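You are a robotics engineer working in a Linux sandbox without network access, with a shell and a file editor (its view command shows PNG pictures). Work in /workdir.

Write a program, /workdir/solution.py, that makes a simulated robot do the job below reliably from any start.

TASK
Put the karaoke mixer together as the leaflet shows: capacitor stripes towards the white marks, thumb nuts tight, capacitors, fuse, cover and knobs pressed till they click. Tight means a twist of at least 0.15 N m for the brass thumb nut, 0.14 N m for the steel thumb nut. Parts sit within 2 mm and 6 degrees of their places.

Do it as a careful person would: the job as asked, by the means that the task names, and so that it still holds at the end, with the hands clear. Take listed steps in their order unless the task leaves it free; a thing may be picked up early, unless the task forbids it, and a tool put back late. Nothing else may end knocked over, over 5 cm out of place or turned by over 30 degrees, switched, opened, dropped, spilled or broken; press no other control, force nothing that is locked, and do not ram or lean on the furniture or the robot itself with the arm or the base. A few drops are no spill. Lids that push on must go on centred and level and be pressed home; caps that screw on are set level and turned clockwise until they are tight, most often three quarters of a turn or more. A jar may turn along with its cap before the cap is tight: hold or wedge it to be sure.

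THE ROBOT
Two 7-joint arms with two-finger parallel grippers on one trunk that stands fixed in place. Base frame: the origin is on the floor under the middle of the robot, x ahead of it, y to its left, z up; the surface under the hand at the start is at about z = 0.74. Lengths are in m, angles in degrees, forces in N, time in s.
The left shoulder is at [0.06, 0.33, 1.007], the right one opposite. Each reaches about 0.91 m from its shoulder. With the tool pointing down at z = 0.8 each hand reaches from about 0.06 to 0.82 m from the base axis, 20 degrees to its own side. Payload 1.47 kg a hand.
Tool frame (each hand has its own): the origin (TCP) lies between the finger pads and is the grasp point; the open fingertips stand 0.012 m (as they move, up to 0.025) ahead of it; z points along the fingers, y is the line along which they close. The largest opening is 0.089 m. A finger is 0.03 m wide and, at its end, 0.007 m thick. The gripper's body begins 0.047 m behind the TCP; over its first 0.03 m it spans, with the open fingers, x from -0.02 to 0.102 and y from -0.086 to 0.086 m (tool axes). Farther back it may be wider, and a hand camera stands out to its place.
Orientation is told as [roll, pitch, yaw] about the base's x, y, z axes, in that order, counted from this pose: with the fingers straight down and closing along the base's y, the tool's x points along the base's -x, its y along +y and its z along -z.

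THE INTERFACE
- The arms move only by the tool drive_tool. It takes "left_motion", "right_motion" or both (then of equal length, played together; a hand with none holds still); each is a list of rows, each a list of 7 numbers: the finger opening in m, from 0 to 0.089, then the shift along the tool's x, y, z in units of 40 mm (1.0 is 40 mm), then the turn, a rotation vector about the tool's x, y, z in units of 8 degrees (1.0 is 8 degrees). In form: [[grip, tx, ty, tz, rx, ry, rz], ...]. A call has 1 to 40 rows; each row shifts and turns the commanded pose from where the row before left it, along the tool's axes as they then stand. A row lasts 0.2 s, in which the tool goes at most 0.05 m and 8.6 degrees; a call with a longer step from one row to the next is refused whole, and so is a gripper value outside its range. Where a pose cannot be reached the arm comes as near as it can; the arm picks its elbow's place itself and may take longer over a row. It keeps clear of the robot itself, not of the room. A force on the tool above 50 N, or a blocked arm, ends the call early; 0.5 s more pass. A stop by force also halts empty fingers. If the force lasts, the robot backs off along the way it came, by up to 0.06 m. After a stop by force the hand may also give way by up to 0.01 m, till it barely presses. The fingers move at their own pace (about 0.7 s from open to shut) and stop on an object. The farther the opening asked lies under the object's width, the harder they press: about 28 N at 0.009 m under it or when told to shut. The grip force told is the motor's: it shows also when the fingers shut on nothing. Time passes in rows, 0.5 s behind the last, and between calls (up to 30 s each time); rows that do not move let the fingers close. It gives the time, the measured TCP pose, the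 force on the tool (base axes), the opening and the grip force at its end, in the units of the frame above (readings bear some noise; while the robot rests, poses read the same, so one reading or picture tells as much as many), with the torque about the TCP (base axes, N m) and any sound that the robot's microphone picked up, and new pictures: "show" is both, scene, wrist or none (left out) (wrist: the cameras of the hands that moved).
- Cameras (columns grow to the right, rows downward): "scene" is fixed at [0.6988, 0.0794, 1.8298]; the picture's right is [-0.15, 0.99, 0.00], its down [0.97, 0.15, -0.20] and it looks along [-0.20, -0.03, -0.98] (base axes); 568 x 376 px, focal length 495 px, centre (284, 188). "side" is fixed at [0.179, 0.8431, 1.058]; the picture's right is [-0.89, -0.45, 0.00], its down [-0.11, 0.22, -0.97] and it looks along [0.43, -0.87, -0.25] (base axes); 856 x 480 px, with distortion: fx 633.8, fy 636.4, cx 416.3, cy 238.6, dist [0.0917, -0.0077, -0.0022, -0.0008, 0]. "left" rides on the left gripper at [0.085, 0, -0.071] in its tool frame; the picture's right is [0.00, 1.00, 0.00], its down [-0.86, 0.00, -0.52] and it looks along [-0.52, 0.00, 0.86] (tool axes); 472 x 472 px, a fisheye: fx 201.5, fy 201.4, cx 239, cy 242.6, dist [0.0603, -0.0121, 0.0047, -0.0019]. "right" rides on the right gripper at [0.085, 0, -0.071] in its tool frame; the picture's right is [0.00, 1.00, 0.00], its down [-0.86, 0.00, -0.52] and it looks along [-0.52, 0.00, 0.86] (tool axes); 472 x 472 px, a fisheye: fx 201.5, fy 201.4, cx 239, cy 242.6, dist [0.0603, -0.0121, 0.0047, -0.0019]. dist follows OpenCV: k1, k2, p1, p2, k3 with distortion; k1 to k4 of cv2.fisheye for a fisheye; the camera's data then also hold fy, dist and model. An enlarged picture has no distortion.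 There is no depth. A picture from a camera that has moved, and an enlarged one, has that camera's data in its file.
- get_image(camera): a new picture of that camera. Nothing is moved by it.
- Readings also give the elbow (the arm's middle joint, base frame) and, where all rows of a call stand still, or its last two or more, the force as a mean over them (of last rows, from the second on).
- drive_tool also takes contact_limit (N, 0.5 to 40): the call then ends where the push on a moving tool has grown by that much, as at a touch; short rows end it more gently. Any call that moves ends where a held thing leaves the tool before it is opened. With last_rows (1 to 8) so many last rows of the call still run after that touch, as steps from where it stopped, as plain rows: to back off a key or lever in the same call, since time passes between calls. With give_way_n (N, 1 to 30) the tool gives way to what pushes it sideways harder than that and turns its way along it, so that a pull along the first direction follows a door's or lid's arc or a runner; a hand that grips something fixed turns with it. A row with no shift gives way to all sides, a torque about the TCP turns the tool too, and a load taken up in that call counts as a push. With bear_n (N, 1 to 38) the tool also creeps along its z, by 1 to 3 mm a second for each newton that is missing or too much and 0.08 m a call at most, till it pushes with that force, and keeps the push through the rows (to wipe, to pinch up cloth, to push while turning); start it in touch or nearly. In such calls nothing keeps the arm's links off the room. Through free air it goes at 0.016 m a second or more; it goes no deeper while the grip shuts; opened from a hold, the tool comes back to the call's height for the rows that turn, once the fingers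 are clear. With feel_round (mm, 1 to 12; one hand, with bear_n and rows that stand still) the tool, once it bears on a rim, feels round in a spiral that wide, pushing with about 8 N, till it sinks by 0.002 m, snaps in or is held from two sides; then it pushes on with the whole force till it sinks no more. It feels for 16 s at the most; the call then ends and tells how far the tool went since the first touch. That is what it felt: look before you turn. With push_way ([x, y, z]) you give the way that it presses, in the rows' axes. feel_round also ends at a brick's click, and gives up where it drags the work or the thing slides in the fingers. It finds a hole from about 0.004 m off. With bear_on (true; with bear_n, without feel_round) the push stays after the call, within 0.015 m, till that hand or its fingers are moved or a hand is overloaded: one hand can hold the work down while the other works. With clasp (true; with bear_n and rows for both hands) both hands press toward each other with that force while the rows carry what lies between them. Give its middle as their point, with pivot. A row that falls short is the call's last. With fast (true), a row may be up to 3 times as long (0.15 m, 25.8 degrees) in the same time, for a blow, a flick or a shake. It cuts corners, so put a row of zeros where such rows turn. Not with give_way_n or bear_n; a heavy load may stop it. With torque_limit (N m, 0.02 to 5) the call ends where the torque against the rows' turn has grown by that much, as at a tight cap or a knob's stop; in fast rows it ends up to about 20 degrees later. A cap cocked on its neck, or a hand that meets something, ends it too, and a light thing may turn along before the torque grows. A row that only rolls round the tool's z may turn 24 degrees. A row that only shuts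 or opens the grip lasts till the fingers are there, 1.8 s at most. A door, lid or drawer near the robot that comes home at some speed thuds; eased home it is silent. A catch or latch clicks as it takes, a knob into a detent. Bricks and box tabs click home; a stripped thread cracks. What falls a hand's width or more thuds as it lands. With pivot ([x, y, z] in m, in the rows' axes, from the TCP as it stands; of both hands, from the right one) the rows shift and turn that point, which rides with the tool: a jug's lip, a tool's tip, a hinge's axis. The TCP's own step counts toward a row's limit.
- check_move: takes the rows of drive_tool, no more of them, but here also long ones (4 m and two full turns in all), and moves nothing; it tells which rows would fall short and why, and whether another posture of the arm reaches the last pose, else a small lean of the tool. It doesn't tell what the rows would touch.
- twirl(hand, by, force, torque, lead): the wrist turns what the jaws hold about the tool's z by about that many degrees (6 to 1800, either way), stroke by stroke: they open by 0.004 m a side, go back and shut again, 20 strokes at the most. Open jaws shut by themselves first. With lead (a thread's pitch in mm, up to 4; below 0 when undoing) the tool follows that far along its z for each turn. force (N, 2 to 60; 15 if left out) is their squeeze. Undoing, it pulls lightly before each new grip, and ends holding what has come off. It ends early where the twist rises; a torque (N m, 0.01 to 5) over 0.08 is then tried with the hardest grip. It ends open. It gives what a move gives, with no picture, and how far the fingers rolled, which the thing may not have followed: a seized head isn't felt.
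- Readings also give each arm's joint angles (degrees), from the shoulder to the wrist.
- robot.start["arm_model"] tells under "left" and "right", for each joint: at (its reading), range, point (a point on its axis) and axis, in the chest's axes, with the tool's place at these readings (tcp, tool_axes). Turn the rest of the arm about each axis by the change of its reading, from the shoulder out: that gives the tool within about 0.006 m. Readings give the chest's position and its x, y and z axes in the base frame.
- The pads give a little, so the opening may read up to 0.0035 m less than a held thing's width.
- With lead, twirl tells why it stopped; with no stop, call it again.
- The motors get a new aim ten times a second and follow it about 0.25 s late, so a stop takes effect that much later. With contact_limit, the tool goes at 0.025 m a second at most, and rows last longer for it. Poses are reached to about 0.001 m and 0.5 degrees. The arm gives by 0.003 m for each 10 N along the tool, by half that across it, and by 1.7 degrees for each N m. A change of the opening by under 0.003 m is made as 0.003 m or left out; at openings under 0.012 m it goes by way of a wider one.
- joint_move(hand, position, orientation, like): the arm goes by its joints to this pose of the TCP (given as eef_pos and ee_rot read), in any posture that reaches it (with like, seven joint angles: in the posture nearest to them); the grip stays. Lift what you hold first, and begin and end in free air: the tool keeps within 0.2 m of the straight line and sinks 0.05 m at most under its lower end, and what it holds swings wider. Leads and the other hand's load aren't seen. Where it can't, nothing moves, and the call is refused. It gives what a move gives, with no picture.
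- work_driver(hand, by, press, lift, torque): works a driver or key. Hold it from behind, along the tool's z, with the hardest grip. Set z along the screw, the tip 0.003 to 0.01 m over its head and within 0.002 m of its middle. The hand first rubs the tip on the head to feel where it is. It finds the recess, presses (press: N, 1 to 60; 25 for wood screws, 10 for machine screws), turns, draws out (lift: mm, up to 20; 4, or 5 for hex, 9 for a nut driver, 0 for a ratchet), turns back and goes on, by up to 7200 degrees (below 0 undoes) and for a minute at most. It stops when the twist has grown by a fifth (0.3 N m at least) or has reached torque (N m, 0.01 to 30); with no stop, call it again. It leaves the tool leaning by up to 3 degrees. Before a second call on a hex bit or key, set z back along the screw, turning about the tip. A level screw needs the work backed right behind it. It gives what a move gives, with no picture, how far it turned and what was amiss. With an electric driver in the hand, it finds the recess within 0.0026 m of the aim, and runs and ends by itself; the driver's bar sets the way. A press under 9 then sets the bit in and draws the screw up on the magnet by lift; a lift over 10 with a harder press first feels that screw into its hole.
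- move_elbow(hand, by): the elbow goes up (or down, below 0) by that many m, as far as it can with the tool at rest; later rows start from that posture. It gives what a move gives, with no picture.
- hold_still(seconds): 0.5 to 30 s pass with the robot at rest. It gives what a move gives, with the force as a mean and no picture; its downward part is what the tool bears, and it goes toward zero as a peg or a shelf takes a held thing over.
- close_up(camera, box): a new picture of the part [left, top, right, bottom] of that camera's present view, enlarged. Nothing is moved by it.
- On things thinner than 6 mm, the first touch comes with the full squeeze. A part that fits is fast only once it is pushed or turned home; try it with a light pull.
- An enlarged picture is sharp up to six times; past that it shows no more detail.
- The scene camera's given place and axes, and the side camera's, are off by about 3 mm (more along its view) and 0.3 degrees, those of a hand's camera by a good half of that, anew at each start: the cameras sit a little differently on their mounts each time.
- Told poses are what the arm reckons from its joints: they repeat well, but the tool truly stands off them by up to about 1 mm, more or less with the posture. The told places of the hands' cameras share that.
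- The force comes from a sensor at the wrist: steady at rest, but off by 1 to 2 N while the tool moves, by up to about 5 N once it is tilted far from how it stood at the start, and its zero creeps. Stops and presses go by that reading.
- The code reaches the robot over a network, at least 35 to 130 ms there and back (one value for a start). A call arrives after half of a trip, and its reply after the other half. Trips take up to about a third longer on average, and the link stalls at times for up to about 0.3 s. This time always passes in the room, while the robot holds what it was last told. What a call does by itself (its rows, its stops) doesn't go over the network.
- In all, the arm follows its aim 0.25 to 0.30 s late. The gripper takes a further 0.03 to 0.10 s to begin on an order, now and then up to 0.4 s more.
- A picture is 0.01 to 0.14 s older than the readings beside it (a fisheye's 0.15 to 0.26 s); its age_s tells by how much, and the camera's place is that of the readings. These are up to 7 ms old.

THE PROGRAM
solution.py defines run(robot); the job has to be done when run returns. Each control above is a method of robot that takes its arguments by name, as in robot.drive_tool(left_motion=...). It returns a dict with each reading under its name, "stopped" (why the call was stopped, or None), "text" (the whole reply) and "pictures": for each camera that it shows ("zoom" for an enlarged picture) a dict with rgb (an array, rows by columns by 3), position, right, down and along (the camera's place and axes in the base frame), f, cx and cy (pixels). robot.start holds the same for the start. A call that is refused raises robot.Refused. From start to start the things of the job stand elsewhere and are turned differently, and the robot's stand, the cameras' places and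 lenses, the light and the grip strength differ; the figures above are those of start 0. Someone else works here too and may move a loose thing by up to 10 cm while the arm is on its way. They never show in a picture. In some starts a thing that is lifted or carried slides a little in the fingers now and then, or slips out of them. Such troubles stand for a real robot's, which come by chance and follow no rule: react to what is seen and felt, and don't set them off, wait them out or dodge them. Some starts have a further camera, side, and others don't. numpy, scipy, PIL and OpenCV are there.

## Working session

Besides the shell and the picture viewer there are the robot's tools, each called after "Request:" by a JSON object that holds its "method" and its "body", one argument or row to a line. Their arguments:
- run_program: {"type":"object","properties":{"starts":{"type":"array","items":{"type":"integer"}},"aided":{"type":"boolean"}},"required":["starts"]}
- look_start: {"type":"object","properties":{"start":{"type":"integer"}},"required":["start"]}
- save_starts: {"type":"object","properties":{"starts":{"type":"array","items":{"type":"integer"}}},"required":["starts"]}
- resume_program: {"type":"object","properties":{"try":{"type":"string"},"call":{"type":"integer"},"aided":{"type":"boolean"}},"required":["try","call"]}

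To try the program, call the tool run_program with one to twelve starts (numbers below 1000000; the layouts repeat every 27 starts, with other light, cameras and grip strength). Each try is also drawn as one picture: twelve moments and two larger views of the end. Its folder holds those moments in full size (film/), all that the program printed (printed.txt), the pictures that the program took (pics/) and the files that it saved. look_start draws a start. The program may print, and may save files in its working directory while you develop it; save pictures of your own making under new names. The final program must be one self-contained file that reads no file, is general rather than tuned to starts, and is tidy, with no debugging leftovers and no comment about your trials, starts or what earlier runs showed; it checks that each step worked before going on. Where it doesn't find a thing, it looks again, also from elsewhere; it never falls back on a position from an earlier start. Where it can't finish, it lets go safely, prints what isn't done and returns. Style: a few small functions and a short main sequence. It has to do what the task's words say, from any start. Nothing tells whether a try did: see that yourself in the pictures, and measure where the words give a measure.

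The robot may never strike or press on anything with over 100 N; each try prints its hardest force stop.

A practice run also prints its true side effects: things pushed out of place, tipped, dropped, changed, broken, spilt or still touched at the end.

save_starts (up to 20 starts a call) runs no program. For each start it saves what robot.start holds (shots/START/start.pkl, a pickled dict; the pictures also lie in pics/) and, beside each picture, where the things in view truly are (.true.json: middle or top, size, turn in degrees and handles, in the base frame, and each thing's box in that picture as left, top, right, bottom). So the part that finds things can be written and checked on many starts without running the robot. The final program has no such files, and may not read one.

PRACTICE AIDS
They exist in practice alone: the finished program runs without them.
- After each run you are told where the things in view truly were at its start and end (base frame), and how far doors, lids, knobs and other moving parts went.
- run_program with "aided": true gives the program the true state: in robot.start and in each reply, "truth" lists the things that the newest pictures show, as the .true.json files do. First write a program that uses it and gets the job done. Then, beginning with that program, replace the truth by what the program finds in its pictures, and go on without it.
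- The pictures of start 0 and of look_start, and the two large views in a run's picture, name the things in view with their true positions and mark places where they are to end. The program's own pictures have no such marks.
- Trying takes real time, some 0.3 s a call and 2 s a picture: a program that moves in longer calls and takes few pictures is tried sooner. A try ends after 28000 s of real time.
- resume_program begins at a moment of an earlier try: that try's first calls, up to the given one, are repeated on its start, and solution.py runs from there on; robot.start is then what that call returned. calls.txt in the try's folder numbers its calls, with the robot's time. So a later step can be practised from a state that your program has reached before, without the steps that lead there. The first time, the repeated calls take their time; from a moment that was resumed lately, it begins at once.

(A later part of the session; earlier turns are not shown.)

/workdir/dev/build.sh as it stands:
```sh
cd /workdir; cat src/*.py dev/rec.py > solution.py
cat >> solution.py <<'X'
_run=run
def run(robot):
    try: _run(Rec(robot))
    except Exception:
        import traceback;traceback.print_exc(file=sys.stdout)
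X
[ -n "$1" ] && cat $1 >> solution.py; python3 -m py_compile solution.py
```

Request:
{"method": "run_program", "body": {
  "starts": [228,229,230,231,232,233,234,235,236,237,238,239]
}}

```text
start 228: the program ran to its end; ended at 1371 s after 633 calls; force stops 0; side effects: none; picture: runs/031_start228/film.png
truly, at the start (base frame, m): mixer chassis middle [0.635, -0.103, 0.764], turned -96.0 degrees; ring transformer middle [0.637, 0.074, 0.752], turned 89.0 degrees; clamp disc middle [0.576, 0.203, 0.743], turned -46.0 degrees; black heat sink middle [0.738, -0.409, 0.758], turned 170.0 degrees; brown tone board middle [0.788, 0.312, 0.754], turned 92.0 degrees; radio module middle [0.519, -0.118, 0.748], turned 168.0 degrees; blue face plate middle [0.777, 0.065, 0.753], turned -90.0 degrees; brass thumb nut middle [0.63, 0.317, 0.745], turned -29.0 degrees; blue capacitor middle [0.535, -0.311, 0.756], turned 113.0 degrees; blue capacitor middle [0.661, -0.39, 0.756], turned -112.0 degrees; red fuse middle [0.734, -0.361, 0.743], turned -73.0 degrees; steel thumb nut middle [0.587, 0.147, 0.745], turned 83.0 degrees; steel thumb nut middle [0.534, 0.067, 0.745], turned -107.0 degrees; black knob middle [0.524, -0.218, 0.748], turned 120.0 degrees; black knob middle [0.59, -0.474, 0.748], turned 162.0 degrees; black knob middle [0.698, -0.296, 0.748], turned -114.0 degrees
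truly, at the end (base frame, m): mixer chassis middle [0.631, -0.106, 0.764], turned -97.0 degrees; ring transformer middle [0.674, -0.029, 0.759], turned 66.0 degrees; clamp disc middle [0.674, -0.029, 0.774], turned -69.0 degrees; black heat sink middle [0.654, -0.191, 0.769], turned -97.0 degrees; brown tone board middle [0.598, -0.102, 0.771], turned -97.0 degrees; radio module middle [0.606, -0.04, 0.766], turned -97.0 degrees; blue face plate middle [0.599, -0.102, 0.76], turned -97.0 degrees; brass thumb nut middle [0.674, -0.03, 0.783], turned -152.0 degrees; blue capacitor middle [0.663, -0.118, 0.767], turned -98.0 degrees; blue capacitor middle [0.667, -0.084, 0.767], turned -96.0 degrees; red fuse middle [0.659, -0.151, 0.764], turned 83.0 degrees; steel thumb nut middle [0.586, -0.202, 0.779], turned -36.0 degrees; steel thumb nut middle [0.611, -0.002, 0.779], turned -104.0 degrees; black knob middle [0.594, -0.138, 0.783], turned 17.0 degrees; black knob middle [0.6, -0.082, 0.783], turned -178.0 degrees; black knob middle [0.597, -0.11, 0.783], turned 149.0 degrees
The mixer is put together.

start 229: the program ran to its end; ended at 1042 s after 463 calls; force stops 0; side effects: none; picture: runs/031_start229/film.png
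truly, at the start (base frame, m): mixer chassis middle [0.541, 0.006, 0.764], turned -86.0 degrees; ring transformer middle [0.751, 0.29, 0.752], turned -71.0 degrees; clamp disc middle [0.554, 0.184, 0.743], turned -176.0 degrees; black heat sink middle [0.655, -0.376, 0.758], turned 125.0 degrees; brown tone board middle [0.506, 0.337, 0.754], turned -59.0 degrees; radio module middle [0.429, -0.053, 0.748], turned -10.0 degrees; blue face plate middle [0.66, 0.12, 0.753], turned -90.0 degrees; brass thumb nut middle [0.629, 0.308, 0.745], turned 0.0 degrees; blue capacitor middle [0.578, -0.148, 0.756], turned 67.0 degrees; blue capacitor middle [0.688, -0.427, 0.756], turned 115.0 degrees; red fuse middle [0.543, -0.314, 0.743], turned 133.0 degrees; steel thumb nut middle [0.495, 0.172, 0.745], turned 56.0 degrees; steel thumb nut middle [0.421, 0.13, 0.745], turned 71.0 degrees; black knob middle [0.509, -0.188, 0.748], turned 135.0 degrees; black knob middle [0.51, -0.24, 0.748], turned -26.0 degrees; black knob middle [0.605, -0.308, 0.748], turned 101.0 degrees
truly, at the end (base frame, m): mixer chassis middle [0.541, 0.007, 0.764], turned -86.0 degrees; ring transformer middle [0.568, 0.09, 0.759], turned 39.0 degrees; clamp disc middle [0.568, 0.09, 0.774], turned -171.0 degrees; black heat sink middle [0.579, -0.072, 0.769], turned 94.0 degrees; brown tone board middle [0.507, 0.004, 0.771], turned -86.0 degrees; radio module middle [0.502, 0.066, 0.766], turned -86.0 degrees; blue face plate middle [0.508, 0.004, 0.76], turned -86.0 degrees; brass thumb nut middle [0.568, 0.09, 0.783], turned -25.0 degrees; blue capacitor middle [0.572, 0.035, 0.767], turned -85.0 degrees; blue capacitor middle [0.574, 0.001, 0.767], turned -86.0 degrees; red fuse middle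 [0.577, -0.032, 0.764], turned 94.0 degrees; steel thumb nut middle [0.515, -0.096, 0.779], turned 7.0 degrees; steel thumb nut middle [0.5, 0.105, 0.779], turned 42.0 degrees; black knob middle [0.506, 0.024, 0.783], turned 64.0 degrees; black knob middle [0.51, -0.031, 0.783], turned -19.0 degrees; black knob middle [0.508, -0.003, 0.783], turned 133.0 degrees
The mixer is put together.

start 230: the program ran to its end; ended at 1200 s after 511 calls; force stops 0; side effects: none; picture: runs/031_start230/film.png
truly, at the start (base frame, m): mixer chassis middle [0.595, -0.115, 0.764], turned 110.0 degrees; ring transformer middle [0.663, 0.057, 0.752], turned -93.0 degrees; clamp disc middle [0.655, 0.165, 0.743], turned -90.0 degrees; black heat sink middle [0.713, -0.454, 0.758], turned -180.0 degrees; brown tone board middle [0.538, 0.207, 0.754], turned -93.0 degrees; radio module middle [0.57, -0.412, 0.748], turned -68.0 degrees; blue face plate middle [0.748, 0.155, 0.753], turned -83.0 degrees; brass thumb nut middle [0.84, 0.231, 0.745], turned -151.0 degrees; blue capacitor middle [0.629, -0.383, 0.756], turned -86.0 degrees; blue capacitor middle [0.608, -0.322, 0.756], turned 71.0 degrees; red fuse middle [0.698, -0.513, 0.743], turned 145.0 degrees; steel thumb nut middle [0.904, 0.194, 0.745], turned 166.0 degrees; steel thumb nut middle [0.681, 0.306, 0.745], turned -34.0 degrees; black knob middle [0.646, -0.292, 0.748], turned 89.0 degrees; black knob middle [0.511, -0.395, 0.748], turned 12.0 degrees; black knob middle [0.746, -0.021, 0.748], turned -94.0 degrees
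truly, at the end (base frame, m): mixer chassis middle [0.596, -0.116, 0.764], turned 110.0 degrees; ring transformer middle [0.592, -0.203, 0.759], turned -133.0 degrees; clamp disc middle [0.592, -0.204, 0.774], turned -114.0 degrees; black heat sink middle [0.536, -0.051, 0.769], turned 110.0 degrees; brown tone board middle [0.626, -0.104, 0.771], turned 110.0 degrees; radio module middle [0.647, -0.162, 0.766], turned 110.0 degrees; blue face plate middle [0.627, -0.104, 0.76], turned 110.0 degrees; brass thumb nut middle [0.592, -0.203, 0.783], turned 75.0 degrees; blue capacitor middle [0.574, -0.152, 0.767], turned 110.0 degrees; blue capacitor middle [0.562, -0.12, 0.767], turned 110.0 degrees; red fuse middle [0.55, -0.089, 0.764], turned -70.0 degrees; steel thumb nut middle [0.661, -0.199, 0.779], turned 55.0 degrees; steel thumb nut middle [0.592, -0.01, 0.779], turned 47.0 degrees; black knob middle [0.623, -0.097, 0.783], turned -179.0 degrees; black knob middle [0.633, -0.123, 0.783], turned -74.0 degrees; black knob middle [0.613, -0.07, 0.783], turned -136.0 degrees
The mixer is put together.

start 231: the program ran to its end; ended at 1475 s after 715 calls; force stops 0; side effects: none; picture: runs/031_start231/film.png
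truly, at the start (base frame, m): mixer chassis middle [0.575, 0.03, 0.764], turned -90.0 degrees; ring transformer middle [0.707, 0.454, 0.752], turned 112.0 degrees; clamp disc middle [0.79, 0.42, 0.743], turned 68.0 degrees; black heat sink middle [0.626, -0.293, 0.758], turned 167.0 degrees; brown tone board middle [0.503, 0.307, 0.754], turned -89.0 degrees; radio module middle [0.51, -0.179, 0.748], turned 179.0 degrees; blue face plate middle [0.701, 0.202, 0.753], turned -88.0 degrees; brass thumb nut middle [0.625, 0.312, 0.745], turned -39.0 degrees; blue capacitor middle [0.595, -0.199, 0.756], turned 21.0 degrees; blue capacitor middle [0.502, -0.124, 0.756], turned 52.0 degrees; red fuse middle [0.475, -0.354, 0.743], turned 100.0 degrees; steel thumb nut middle [0.482, 0.144, 0.745], turned -94.0 degrees; steel thumb nut middle [0.602, 0.247, 0.745], turned 114.0 degrees; black knob middle [0.637, -0.36, 0.748], turned -152.0 degrees; black knob middle [0.471, -0.021, 0.748], turned 37.0 degrees; black knob middle [0.575, -0.158, 0.748], turned -130.0 degrees
truly, at the end (base frame, m): mixer chassis middle [0.572, 0.028, 0.764], turned -91.0 degrees; ring transformer middle [0.607, 0.108, 0.759], turned 81.0 degrees; clamp disc middle [0.607, 0.108, 0.774], turned 37.0 degrees; black heat sink middle [0.603, -0.055, 0.769], turned -91.0 degrees; brown tone board middle [0.538, 0.028, 0.771], turned -91.0 degrees; radio module middle [0.539, 0.09, 0.766], turned -92.0 degrees; blue face plate middle [0.539, 0.028, 0.76], turned -91.0 degrees; brass thumb nut middle [0.607, 0.108, 0.783], turned -48.0 degrees; blue capacitor middle [0.606, 0.053, 0.767], turned -91.0 degrees; blue capacitor middle [0.605, 0.019, 0.767], turned -91.0 degrees; red fuse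 middle [0.604, -0.014, 0.764], turned 88.0 degrees; steel thumb nut middle [0.541, 0.13, 0.779], turned 175.0 degrees; steel thumb nut middle [0.537, -0.072, 0.779], turned 139.0 degrees; black knob middle [0.538, -0.008, 0.783], turned -157.0 degrees; black knob middle [0.539, 0.048, 0.783], turned 1.0 degrees; black knob middle [0.538, 0.02, 0.783], turned -107.0 degrees
Cannot go on: no cover is to be seen
Not done: cover

start 232: the program ran to its end; ended at 1090 s after 492 calls; force stops 0; side effects: none; picture: runs/031_start232/film.png
truly, at the start (base frame, m): mixer chassis middle [0.569, -0.117, 0.764], turned -90.0 degrees; ring transformer middle [0.617, 0.168, 0.752], turned 56.0 degrees; clamp disc middle [0.717, 0.179, 0.743], turned -9.0 degrees; black heat sink middle [0.549, -0.307, 0.758], turned 83.0 degrees; brown tone board middle [0.519, 0.182, 0.754], turned -89.0 degrees; radio module middle [0.568, -0.395, 0.748], turned -96.0 degrees; blue face plate middle [0.71, 0.02, 0.753], turned -90.0 degrees; brass thumb nut middle [0.611, 0.256, 0.745], turned -83.0 degrees; blue capacitor middle [0.584, 0.073, 0.756], turned -128.0 degrees; blue capacitor middle [0.476, -0.16, 0.756], turned 11.0 degrees; red fuse middle [0.579, -0.262, 0.743], turned 10.0 degrees; steel thumb nut middle [0.651, 0.091, 0.745], turned 117.0 degrees; steel thumb nut middle [0.609, 0.033, 0.745], turned -172.0 degrees; black knob middle [0.565, -0.459, 0.748], turned -138.0 degrees; black knob middle [0.468, -0.199, 0.748], turned -51.0 degrees; black knob middle [0.728, -0.411, 0.748], turned 104.0 degrees
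truly, at the end (base frame, m): mixer chassis middle [0.569, -0.117, 0.764], turned -90.0 degrees; ring transformer middle [0.602, -0.037, 0.759], turned 160.0 degrees; clamp disc middle [0.602, -0.037, 0.774], turned -9.0 degrees; black heat sink middle [0.601, -0.199, 0.769], turned 90.0 degrees; brown tone board middle [0.535, -0.117, 0.771], turned -90.0 degrees; radio module middle [0.535, -0.056, 0.766], turned -90.0 degrees; blue face plate middle [0.536, -0.117, 0.76], turned -90.0 degrees; brass thumb nut middle [0.602, -0.036, 0.783], turned -107.0 degrees; blue capacitor middle [0.602, -0.091, 0.767], turned -90.0 degrees; blue capacitor middle [0.602, -0.125, 0.767], turned -91.0 degrees; red fuse middle [0.602, -0.158, 0.764], turned 89.0 degrees; steel thumb nut middle [0.535, -0.218, 0.779], turned 137.0 degrees; steel thumb nut middle [0.536, -0.016, 0.779], turned 174.0 degrees; black knob middle [0.535, -0.153, 0.783], turned -139.0 degrees; black knob middle [0.535, -0.125, 0.783], turned 35.0 degrees; black knob middle [0.535, -0.097, 0.783], turned 17.0 degrees
The mixer is put together.

start 233: the program ran to its end; ended at 1284 s after 585 calls; force stops 0; side effects: none; picture: runs/031_start233/film.png
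truly, at the start (base frame, m): mixer chassis middle [0.525, -0.07, 0.764], turned -90.0 degrees; ring transformer middle [0.569, 0.102, 0.752], turned -135.0 degrees; clamp disc middle [0.415, 0.044, 0.743], turned 146.0 degrees; black heat sink middle [0.65, -0.403, 0.758], turned 96.0 degrees; brown tone board middle [0.445, 0.23, 0.754], turned -87.0 degrees; radio module middle [0.558, -0.412, 0.748], turned 117.0 degrees; blue face plate middle [0.66, 0.07, 0.753], turned -90.0 degrees; brass thumb nut middle [0.522, 0.186, 0.745], turned 155.0 degrees; blue capacitor middle [0.525, -0.255, 0.756], turned 109.0 degrees; blue capacitor middle [0.595, -0.251, 0.756], turned -25.0 degrees; red fuse middle [0.717, -0.367, 0.743], turned 141.0 degrees; steel thumb nut middle [0.56, 0.307, 0.745], turned -136.0 degrees; steel thumb nut middle [0.631, 0.262, 0.745], turned 65.0 degrees; black knob middle [0.578, -0.315, 0.748], turned 145.0 degrees; black knob middle [0.431, -0.437, 0.748], turned -3.0 degrees; black knob middle [0.418, -0.204, 0.748], turned -163.0 degrees
truly, at the end (base frame, m): mixer chassis middle [0.525, -0.07, 0.764], turned -90.0 degrees; ring transformer middle [0.558, 0.011, 0.759], turned -145.0 degrees; clamp disc middle [0.558, 0.011, 0.774], turned 145.0 degrees; black heat sink middle [0.558, -0.152, 0.769], turned -90.0 degrees; brown tone board middle [0.491, -0.07, 0.771], turned -90.0 degrees; radio module middle [0.491, -0.008, 0.766], turned -90.0 degrees; blue face plate middle [0.492, -0.069, 0.76], turned -90.0 degrees; brass thumb nut middle [0.558, 0.011, 0.783], turned 133.0 degrees; blue capacitor middle [0.558, -0.078, 0.767], turned -91.0 degrees; blue capacitor middle [0.558, -0.044, 0.767], turned -89.0 degrees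; red fuse middle [0.558, -0.111, 0.764], turned 90.0 degrees; steel thumb nut middle [0.492, -0.171, 0.779], turned -38.0 degrees; steel thumb nut middle [0.492, 0.031, 0.779], turned 49.0 degrees; black knob middle [0.491, -0.106, 0.783], turned 148.0 degrees; black knob middle [0.491, -0.078, 0.783], turned 106.0 degrees; black knob middle [0.491, -0.05, 0.783], turned -84.0 degrees
The mixer is put together.

start 234: the program ran to its end; ended at 1165 s after 526 calls; force stops 0; side effects: none; picture: runs/031_start234/film.png
truly, at the start (base frame, m): mixer chassis middle [0.592, -0.038, 0.764], turned -90.0 degrees; ring transformer middle [0.543, 0.163, 0.752], turned -158.0 degrees; clamp disc middle [0.705, 0.347, 0.743], turned -97.0 degrees; black heat sink middle [0.516, -0.248, 0.758], turned 101.0 degrees; brown tone board middle [0.537, 0.337, 0.754], turned 81.0 degrees; radio module middle [0.581, -0.332, 0.748], turned -178.0 degrees; blue face plate middle [0.71, 0.07, 0.753], turned -90.0 degrees; brass thumb nut middle [0.684, 0.272, 0.745], turned 95.0 degrees; blue capacitor middle [0.689, -0.417, 0.756], turned 83.0 degrees; blue capacitor middle [0.516, -0.435, 0.756], turned -74.0 degrees; red fuse middle [0.846, -0.312, 0.743], turned 54.0 degrees; steel thumb nut middle [0.476, 0.183, 0.745], turned -92.0 degrees; steel thumb nut middle [0.474, 0.097, 0.745], turned 38.0 degrees; black knob middle [0.49, -0.062, 0.748], turned -55.0 degrees; black knob middle [0.652, -0.413, 0.748], turned -103.0 degrees; black knob middle [0.64, -0.196, 0.748], turned 65.0 degrees
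truly, at the end (base frame, m): mixer chassis middle [0.591, -0.038, 0.764], turned -90.0 degrees; ring transformer middle [0.623, 0.043, 0.759], turned -52.0 degrees; clamp disc middle [0.624, 0.043, 0.774], turned -98.0 degrees; black heat sink middle [0.625, -0.12, 0.769], turned 90.0 degrees; brown tone board middle [0.558, -0.038, 0.771], turned -90.0 degrees; radio module middle [0.557, 0.025, 0.766], turned -90.0 degrees; blue face plate middle [0.558, -0.038, 0.76], turned -90.0 degrees; brass thumb nut middle [0.624, 0.044, 0.783], turned 72.0 degrees; blue capacitor middle [0.624, -0.011, 0.767], turned -90.0 degrees; blue capacitor middle [0.624, -0.045, 0.767], turned -90.0 degrees; steel thumb nut middle [0.558, 0.063, 0.779], turned -1.0 degrees; steel thumb nut middle [0.559, -0.139, 0.779], turned 51.0 degrees; black knob middle [0.557, -0.018, 0.783], turned 1.0 degrees; black knob middle [0.558, -0.046, 0.783], turned -70.0 degrees; black knob middle [0.558, -0.074, 0.783], turned 144.0 degrees; large volume knob middle [0.558, -0.107, 0.783], turned 171.0 degrees
The mixer is put together.

start 235: the program ran to its end; ended at 1221 s after 534 calls; force stops 0; side effects: none; picture: runs/031_start235/film.png
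truly, at the start (base frame, m): mixer chassis middle [0.575, -0.07, 0.764], turned -90.0 degrees; ring transformer middle [0.782, 0.241, 0.752], turned 168.0 degrees; clamp disc middle [0.612, 0.136, 0.743], turned 10.0 degrees; black heat sink middle [0.526, -0.272, 0.758], turned -146.0 degrees; brown tone board middle [0.523, 0.208, 0.754], turned -88.0 degrees; radio module middle [0.614, -0.276, 0.748], turned 74.0 degrees; blue face plate middle [0.71, 0.07, 0.753], turned -90.0 degrees; brass thumb nut middle [0.478, 0.045, 0.745], turned -160.0 degrees; blue capacitor middle [0.664, -0.379, 0.756], turned 16.0 degrees; blue capacitor middle [0.604, -0.473, 0.756], turned -165.0 degrees; red fuse middle [0.662, -0.121, 0.743], turned -18.0 degrees; steel thumb nut middle [0.453, 0.179, 0.745], turned -14.0 degrees; steel thumb nut middle [0.673, 0.243, 0.745], turned 126.0 degrees; black knob middle [0.603, 0.087, 0.748], turned -168.0 degrees; black knob middle [0.769, -0.376, 0.748], turned 28.0 degrees; black knob middle [0.6, -0.402, 0.748], turned 90.0 degrees
truly, at the end (base frame, m): mixer chassis middle [0.576, -0.071, 0.764], turned -90.0 degrees; ring transformer middle [0.609, 0.011, 0.759], turned 138.0 degrees; clamp disc middle [0.609, 0.011, 0.774], turned 55.0 degrees; black heat sink middle [0.609, -0.152, 0.769], turned 90.0 degrees; brown tone board middle [0.542, -0.07, 0.771], turned -90.0 degrees; radio module middle [0.542, -0.008, 0.766], turned -90.0 degrees; blue face plate middle [0.543, -0.07, 0.76], turned -90.0 degrees; brass thumb nut middle [0.609, 0.01, 0.783], turned -178.0 degrees; blue capacitor middle [0.609, -0.079, 0.767], turned -89.0 degrees; blue capacitor middle [0.609, -0.045, 0.767], turned -91.0 degrees;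 red fuse middle [0.609, -0.112, 0.764], turned -90.0 degrees; steel thumb nut middle [0.543, 0.03, 0.779], turned -53.0 degrees; steel thumb nut middle [0.543, -0.172, 0.779], turned -180.0 degrees; black knob middle [0.542, -0.05, 0.783], turned -88.0 degrees; black knob middle [0.542, -0.106, 0.783], turned -134.0 degrees; black knob middle [0.542, -0.078, 0.783], turned 45.0 degrees
The mixer is put together.

start 236: the program ran to its end; ended at 1141 s after 507 calls; force stops 0; side effects: none; picture: runs/031_start236/film.png
truly, at the start (base frame, m): mixer chassis middle [0.525, -0.02, 0.764], turned -90.0 degrees; ring transformer middle [0.622, 0.463, 0.752], turned 49.0 degrees; clamp disc middle [0.742, 0.243, 0.743], turned -126.0 degrees; black heat sink middle [0.775, -0.305, 0.758], turned -79.0 degrees; brown tone board middle [0.484, 0.332, 0.754], turned -68.0 degrees; radio module middle [0.542, -0.292, 0.748], turned 90.0 degrees; blue face plate middle [0.663, 0.137, 0.753], turned -95.0 degrees; brass thumb nut middle [0.625, 0.329, 0.745], turned -25.0 degrees; blue capacitor middle [0.42, 0.021, 0.756], turned 154.0 degrees; blue capacitor middle [0.662, -0.375, 0.756], turned 16.0 degrees; red fuse middle [0.662, -0.313, 0.743], turned 3.0 degrees; steel thumb nut middle [0.684, 0.325, 0.745], turned -109.0 degrees; steel thumb nut middle [0.492, 0.139, 0.745], turned -166.0 degrees; black knob middle [0.532, -0.384, 0.748], turned -38.0 degrees; black knob middle [0.598, -0.334, 0.748], turned -91.0 degrees; black knob middle [0.43, -0.186, 0.748], turned 137.0 degrees
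truly, at the end (base frame, m): mixer chassis middle [0.525, -0.02, 0.764], turned -90.0 degrees; ring transformer middle [0.557, 0.061, 0.759], turned 97.0 degrees; clamp disc middle [0.557, 0.061, 0.774], turned 84.0 degrees; black heat sink middle [0.559, -0.102, 0.769], turned -90.0 degrees; brown tone board middle [0.491, -0.02, 0.771], turned -90.0 degrees; radio module middle [0.491, 0.042, 0.766], turned -90.0 degrees; blue face plate middle [0.492, -0.02, 0.76], turned -90.0 degrees; brass thumb nut middle [0.557, 0.061, 0.783], turned -42.0 degrees; blue capacitor middle [0.558, -0.028, 0.767], turned -90.0 degrees; blue capacitor middle [0.558, 0.006, 0.767], turned -90.0 degrees; red fuse middle [0.558, -0.061, 0.764], turned 90.0 degrees; steel thumb nut middle [0.492, -0.122, 0.779], turned -83.0 degrees; steel thumb nut middle [0.491, 0.08, 0.779], turned 134.0 degrees; black knob middle [0.491, -0.028, 0.783], turned -11.0 degrees; black knob middle [0.491, 0.0, 0.783], turned -165.0 degrees; black knob middle [0.491, -0.056, 0.783], turned -177.0 degrees
The mixer is put together.

start 237: the program ran to its end; ended at 314 s after 217 calls; force stops 0; side effects: none; picture: runs/031_start237/film.png
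truly, at the start (base frame, m): mixer chassis middle [0.686, -0.136, 0.764], turned -91.0 degrees; ring transformer middle [0.709, 0.067, 0.752], turned 178.0 degrees; clamp disc middle [0.725, 0.235, 0.743], turned -115.0 degrees; black heat sink middle [0.708, -0.356, 0.758], turned 1.0 degrees; brown tone board middle [0.584, 0.172, 0.754], turned -93.0 degrees; radio module middle [0.581, -0.14, 0.748], turned -66.0 degrees; blue face plate middle [0.804, -0.012, 0.753], turned -88.0 degrees; brass thumb nut middle [0.905, 0.166, 0.745], turned 14.0 degrees; blue capacitor middle [0.635, -0.355, 0.756], turned -165.0 degrees; blue capacitor middle [0.875, -0.384, 0.756], turned 72.0 degrees; red fuse middle [0.749, -0.402, 0.743], turned 19.0 degrees; steel thumb nut middle [0.754, 0.142, 0.745], turned -61.0 degrees; steel thumb nut middle [0.733, 0.297, 0.745], turned -1.0 degrees; black knob middle [0.636, -0.29, 0.748], turned -109.0 degrees; black knob middle [0.567, -0.355, 0.748], turned -85.0 degrees; black knob middle [0.716, -0.294, 0.748], turned 122.0 degrees
truly, at the end (base frame, m): mixer chassis middle [0.679, -0.142, 0.764], turned -83.0 degrees; ring transformer middle [0.702, -0.058, 0.759], turned 155.0 degrees; clamp disc middle [0.702, -0.057, 0.775], turned -123.0 degrees; black heat sink middle [0.708, -0.356, 0.758], turned 1.0 degrees; brown tone board middle [0.584, 0.172, 0.754], turned -93.0 degrees; radio module middle [0.581, -0.14, 0.748], turned -66.0 degrees; blue face plate middle [0.804, -0.012, 0.753], turned -88.0 degrees; brass thumb nut middle [0.905, 0.166, 0.745], turned 14.0 degrees; blue capacitor middle [0.635, -0.355, 0.756], turned -165.0 degrees; blue capacitor middle [0.875, -0.384, 0.756], turned 72.0 degrees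; red fuse middle [0.749, -0.402, 0.743], turned 19.0 degrees; steel thumb nut middle [0.754, 0.142, 0.745], turned -61.0 degrees; steel thumb nut middle [0.733, 0.297, 0.745], turned -1.0 degrees; black knob middle [0.636, -0.29, 0.748], turned -109.0 degrees; black knob middle [0.567, -0.355, 0.748], turned -85.0 degrees; black knob middle [0.716, -0.294, 0.748], turned 122.0 degrees
Cannot go on: no brass thumb nut is to be seen
Not done: brass thumb nut, capacitor, capacitor, fuse, heat sink, tone board, radio module, face plate, steel thumb nut, steel thumb nut, silver knob, black knob, black knob, black knob, cover

start 238: the program ran to its end; ended at 1307 s after 548 calls; force stops 0; side effects: none; picture: runs/031_start238/film.png
truly, at the start (base frame, m): mixer chassis middle [0.683, 0.048, 0.764], turned -90.0 degrees; ring transformer middle [0.872, 0.344, 0.752], turned 147.0 degrees; clamp disc middle [0.566, 0.125, 0.743], turned 16.0 degrees; black heat sink middle [0.854, -0.345, 0.758], turned 104.0 degrees; brown tone board middle [0.621, 0.294, 0.754], turned -90.0 degrees; radio module middle [0.716, -0.188, 0.748], turned 7.0 degrees; blue face plate middle [0.81, 0.145, 0.753], turned -91.0 degrees; brass thumb nut middle [0.677, 0.468, 0.745], turned 136.0 degrees; blue capacitor middle [0.661, -0.23, 0.756], turned 115.0 degrees; blue capacitor middle [0.586, -0.313, 0.756], turned 90.0 degrees; red fuse middle [0.566, 0.061, 0.743], turned -80.0 degrees; steel thumb nut middle [0.766, 0.36, 0.745], turned -57.0 degrees; steel thumb nut middle [0.555, 0.338, 0.745], turned 154.0 degrees; black knob middle [0.573, -0.045, 0.748], turned -62.0 degrees; black knob middle [0.75, -0.108, 0.748], turned -180.0 degrees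; black knob middle [0.763, -0.355, 0.748], turned 40.0 degrees
truly, at the end (base frame, m): mixer chassis middle [0.683, 0.049, 0.764], turned -89.0 degrees; ring transformer middle [0.715, 0.131, 0.759], turned 133.0 degrees; clamp disc middle [0.715, 0.131, 0.774], turned 13.0 degrees; black heat sink middle [0.717, -0.032, 0.769], turned 91.0 degrees; brown tone board middle [0.65, 0.049, 0.771], turned -89.0 degrees; radio module middle [0.649, 0.111, 0.766], turned -89.0 degrees; blue face plate middle [0.651, 0.049, 0.76], turned -89.0 degrees; brass thumb nut middle [0.715, 0.131, 0.783], turned 115.0 degrees; blue capacitor middle [0.716, 0.076, 0.767], turned -89.0 degrees; blue capacitor middle [0.716, 0.042, 0.767], turned -89.0 degrees; red fuse middle [0.717, 0.009, 0.764], turned 90.0 degrees; steel thumb nut middle [0.651, -0.052, 0.779], turned -77.0 degrees; steel thumb nut middle [0.649, 0.15, 0.779], turned 154.0 degrees; black knob middle [0.649, 0.069, 0.783], turned 69.0 degrees; black knob middle [0.65, 0.013, 0.783], turned -88.0 degrees; black knob middle [0.65, 0.041, 0.783], turned 128.0 degrees
The mixer is put together.

start 239: the program ran to its end; ended at 1115 s after 505 calls; force stops 0; side effects: none; picture: runs/031_start239/film.png
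truly, at the start (base frame, m): mixer chassis middle [0.598, -0.162, 0.764], turned -88.0 degrees; ring transformer middle [0.627, 0.056, 0.752], turned -119.0 degrees; clamp disc middle [0.712, 0.255, 0.743], turned 26.0 degrees; black heat sink middle [0.495, -0.3, 0.758], turned 73.0 degrees; brown tone board middle [0.541, 0.084, 0.754], turned -94.0 degrees; radio module middle [0.79, -0.391, 0.748], turned 2.0 degrees; blue face plate middle [0.71, 0.02, 0.753], turned -90.0 degrees; brass thumb nut middle [0.802, 0.246, 0.745], turned 54.0 degrees; blue capacitor middle [0.646, -0.349, 0.756], turned -162.0 degrees; blue capacitor middle [0.558, -0.378, 0.756], turned -130.0 degrees; red fuse middle [0.604, -0.5, 0.743], turned -75.0 degrees; steel thumb nut middle [0.614, 0.135, 0.745], turned 11.0 degrees; steel thumb nut middle [0.716, 0.194, 0.745], turned -109.0 degrees; black knob middle [0.592, -0.45, 0.748], turned 127.0 degrees; black knob middle [0.586, -0.54, 0.748], turned 74.0 degrees; black knob middle [0.476, -0.518, 0.748], turned -125.0 degrees
truly, at the end (base frame, m): mixer chassis middle [0.599, -0.162, 0.764], turned -89.0 degrees; ring transformer middle [0.63, -0.081, 0.759], turned -132.0 degrees; clamp disc middle [0.63, -0.08, 0.774], turned -2.0 degrees; black heat sink middle [0.633, -0.243, 0.769], turned 91.0 degrees; brown tone board middle [0.565, -0.163, 0.771], turned -89.0 degrees; radio module middle [0.564, -0.101, 0.766], turned -90.0 degrees; blue face plate middle [0.566, -0.163, 0.76], turned -89.0 degrees; brass thumb nut middle [0.63, -0.081, 0.783], turned -84.0 degrees; blue capacitor middle [0.631, -0.136, 0.767], turned -89.0 degrees; blue capacitor middle [0.632, -0.17, 0.767], turned -89.0 degrees; red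 fuse middle [0.633, -0.203, 0.764], turned 91.0 degrees; steel thumb nut middle [0.568, -0.264, 0.779], turned -86.0 degrees; steel thumb nut middle [0.564, -0.062, 0.779], turned -126.0 degrees; black knob middle [0.566, -0.199, 0.783], turned 122.0 degrees; black knob middle [0.564, -0.143, 0.783], turned 41.0 degrees; black knob middle [0.565, -0.171, 0.783], turned -97.0 degrees
The mixer is put together.
```

View /workdir/runs/031_start231/film.png

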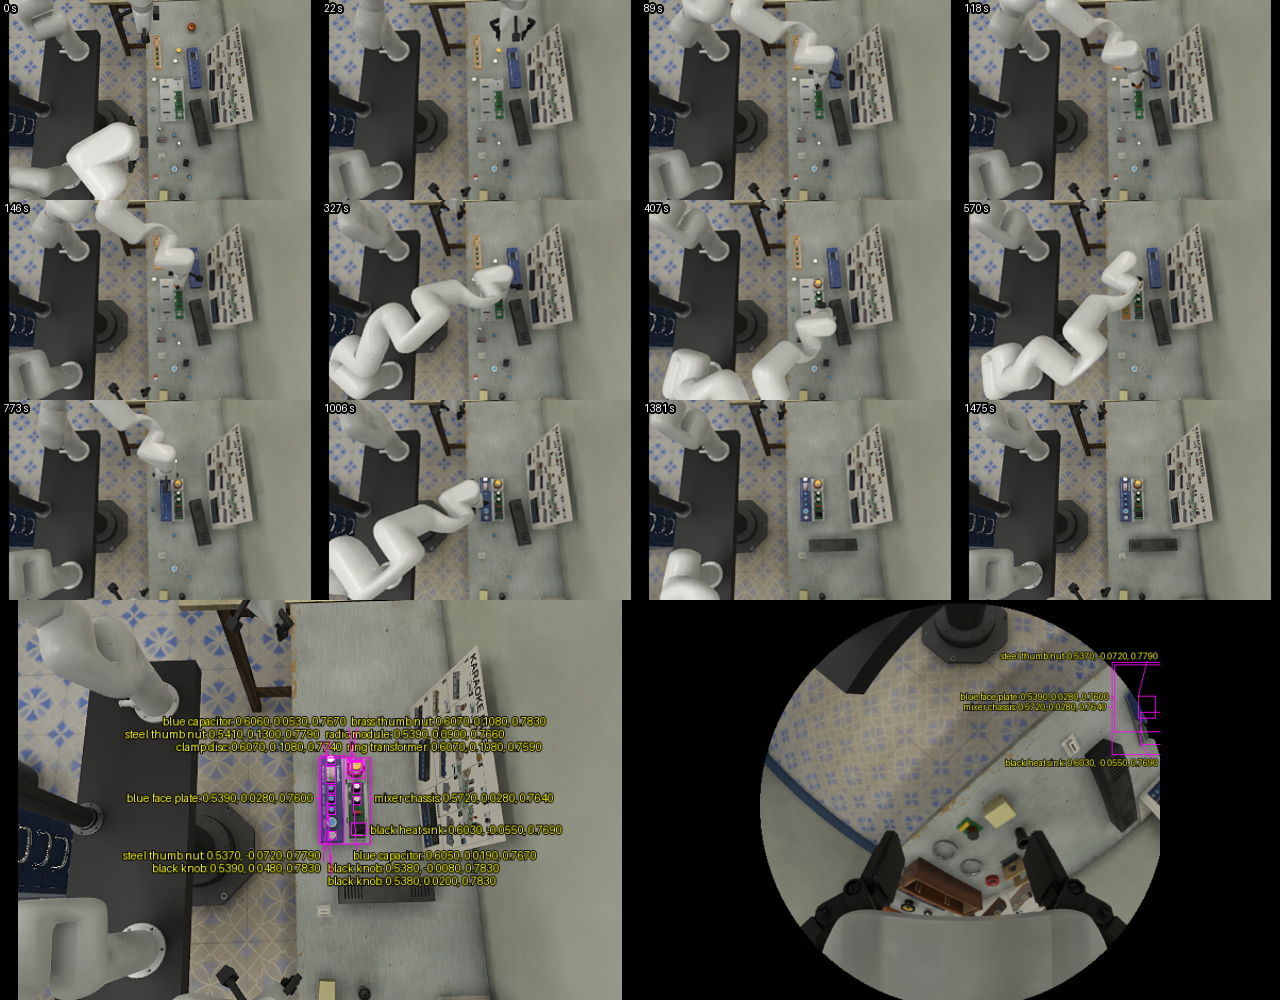

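```bash
cd /workdir; ls runs/031_start237; ls runs/031_start237/pics | wc -l; ls runs/031_start237/pics | sed -n '20,26p'; cat runs/031_start237/pics/$(ls runs/031_start237/pics | grep json | sed -n 14p) | tr -d ' \n' | cut -c1-500; echo; ls runs/031_start231/pics | grep png | tail -3; awk '{printf "%s:%s:%s ", $1,int($2),substr($4,1,1)}' runs/031_start231/calls.txt | tr ' ' '\n' | sed -n '485,575p' | tr '\n' ' '
```

```text
calls.txt
film
film.png
pics
printed.txt
solution.py
176
011_zoom.png
016_zoom.json
016_zoom.png
017_zoom.json
017_zoom.png
022_zoom.json
022_zoom.png
{"position":[0.6391,0.4962,1.1514],"right":[-1.0,-0.0017,-0.0007],"down":[-0.0018,0.9604,0.2784],"along":[0.0002,0.2784,-0.9604],"f":466.2,"cx":444.9,"cy":494.0,"age_s":0.226}

758_zoom.png
761_zoom.png
762_zoom.png
485:1102:d 486:1104:d 487:1105:d 488:1106:h 489:1106:c 490:1106:c 491:1108:d 492:1110:d 493:1113:d 494:1114:h 495:1114:c 496:1114:c 497:1116:d 498:1118:h 499:1118:c 500:1118:c 501:1120:d 502:1121:h 503:1121:c 504:1121:c 505:1143:d 506:1144:h 507:1144:c 508:1144:c 509:1148:d 510:1150:d 511:1151:d 512:1153:d 513:1154:d 514:1158:d 515:1162:d 516:1163:d 517:1164:d 518:1166:d 519:1167:h 520:1167:c 521:1167:c 522:1171:d 523:1172:h 524:1172:c 525:1172:c 526:1174:d 527:1176:h 528:1176:c 529:1176:c 530:1178:d 531:1179:h 532:1179:c 533:1179:c 534:1195:d 535:1196:h 536:1197:c 537:1197:c 538:1200:d 539:1201:h 540:1201:c 541:1201:c 542:1204:d 543:1205:h 544:1205:c 545:1205:c 546:1207:d 547:1208:h 548:1208:c 549:1209:c 550:1223:d 551:1225:d 552:1226:h 553:1227:c 554:1227:c 555:1229:d 556:1230:h 557:1231:c 558:1231:c 559:1233:d 560:1234:h 561:1234:c 562:1234:c 563:1237:d 564:1239:d 565:1241:h 566:1241:c 567:1241:c 568:1243:d 569:1244:h 570:1244:c 571:1244:c 572:1246:d 573:1247:h 574:1247:c 575:1247:c 
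```

```bash
cd /workdir && sh dev/build.sh
```

```text
(no output)
```

Request:
{"method": "run_program", "body": {
  "starts": [231,237],
  "aided": true
}}

```text
start 231: the program ran to its end; ended at 1094 s after 504 calls; force stops 0; side effects: none; picture: runs/032_start231/film.png
truly, at the start (base frame, m): mixer chassis middle [0.575, 0.03, 0.764], turned -90.0 degrees; ring transformer middle [0.707, 0.454, 0.752], turned 112.0 degrees; clamp disc middle [0.79, 0.42, 0.743], turned 68.0 degrees; black heat sink middle [0.626, -0.293, 0.758], turned 167.0 degrees; brown tone board middle [0.503, 0.307, 0.754], turned -89.0 degrees; radio module middle [0.51, -0.179, 0.748], turned 179.0 degrees; blue face plate middle [0.701, 0.202, 0.753], turned -88.0 degrees; brass thumb nut middle [0.625, 0.312, 0.745], turned -39.0 degrees; blue capacitor middle [0.595, -0.199, 0.756], turned 21.0 degrees; blue capacitor middle [0.502, -0.124, 0.756], turned 52.0 degrees; red fuse middle [0.475, -0.354, 0.743], turned 100.0 degrees; steel thumb nut middle [0.482, 0.144, 0.745], turned -94.0 degrees; steel thumb nut middle [0.602, 0.247, 0.745], turned 114.0 degrees; black knob middle [0.637, -0.36, 0.748], turned -152.0 degrees; black knob middle [0.471, -0.021, 0.748], turned 37.0 degrees; black knob middle [0.575, -0.158, 0.748], turned -130.0 degrees
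truly, at the end (base frame, m): mixer chassis middle [0.574, 0.03, 0.764], turned -90.0 degrees; ring transformer middle [0.607, 0.111, 0.759], turned 82.0 degrees; clamp disc middle [0.608, 0.112, 0.774], turned 38.0 degrees; black heat sink middle [0.607, -0.051, 0.769], turned -90.0 degrees; brown tone board middle [0.541, 0.03, 0.771], turned -90.0 degrees; radio module middle [0.54, 0.092, 0.766], turned -90.0 degrees; blue face plate middle [0.541, 0.03, 0.76], turned -90.0 degrees; brass thumb nut middle [0.607, 0.112, 0.783], turned -100.0 degrees; blue capacitor middle [0.607, 0.057, 0.767], turned -90.0 degrees; blue capacitor middle [0.607, 0.023, 0.767], turned -91.0 degrees; red fuse middle [0.607, -0.01, 0.764], turned 90.0 degrees; steel thumb nut middle [0.541, 0.131, 0.779], turned -92.0 degrees; steel thumb nut middle [0.542, -0.071, 0.779], turned 18.0 degrees; black knob middle [0.541, 0.022, 0.783], turned -117.0 degrees; black knob middle [0.541, 0.05, 0.783], turned 2.0 degrees; black knob middle [0.541, -0.006, 0.783], turned -124.0 degrees

start 237: the program ran to its end; ended at 1419 s after 614 calls; force stops 0; side effects: none; picture: runs/032_start237/film.png
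truly, at the start (base frame, m): mixer chassis middle [0.686, -0.136, 0.764], turned -91.0 degrees; ring transformer middle [0.709, 0.067, 0.752], turned 178.0 degrees; clamp disc middle [0.725, 0.235, 0.743], turned -115.0 degrees; black heat sink middle [0.708, -0.356, 0.758], turned 1.0 degrees; brown tone board middle [0.584, 0.172, 0.754], turned -93.0 degrees; radio module middle [0.581, -0.14, 0.748], turned -66.0 degrees; blue face plate middle [0.804, -0.012, 0.753], turned -88.0 degrees; brass thumb nut middle [0.905, 0.166, 0.745], turned 14.0 degrees; blue capacitor middle [0.635, -0.355, 0.756], turned -165.0 degrees; blue capacitor middle [0.875, -0.384, 0.756], turned 72.0 degrees; red fuse middle [0.749, -0.402, 0.743], turned 19.0 degrees; steel thumb nut middle [0.754, 0.142, 0.745], turned -61.0 degrees; steel thumb nut middle [0.733, 0.297, 0.745], turned -1.0 degrees; black knob middle [0.636, -0.29, 0.748], turned -109.0 degrees; black knob middle [0.567, -0.355, 0.748], turned -85.0 degrees; black knob middle [0.716, -0.294, 0.748], turned 122.0 degrees
truly, at the end (base frame, m): mixer chassis middle [0.68, -0.143, 0.764], turned -84.0 degrees; ring transformer middle [0.704, -0.059, 0.759], turned 154.0 degrees; clamp disc middle [0.704, -0.059, 0.774], turned -120.0 degrees; black heat sink middle [0.721, -0.221, 0.769], turned 97.0 degrees; brown tone board middle [0.646, -0.147, 0.771], turned -84.0 degrees; radio module middle [0.639, -0.085, 0.766], turned -84.0 degrees; blue face plate middle [0.647, -0.146, 0.76], turned -83.0 degrees; brass thumb nut middle [0.703, -0.059, 0.783], turned -63.0 degrees; blue capacitor middle [0.71, -0.114, 0.767], turned -84.0 degrees; blue capacitor middle [0.713, -0.147, 0.767], turned -84.0 degrees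; red fuse middle [0.717, -0.18, 0.764], turned 96.0 degrees; steel thumb nut middle [0.658, -0.247, 0.779], turned -94.0 degrees; steel thumb nut middle [0.636, -0.046, 0.779], turned 74.0 degrees; black knob middle [0.65, -0.182, 0.783], turned -105.0 degrees; black knob middle [0.644, -0.127, 0.783], turned -162.0 degrees; black knob middle [0.647, -0.155, 0.783], turned -145.0 degrees
```

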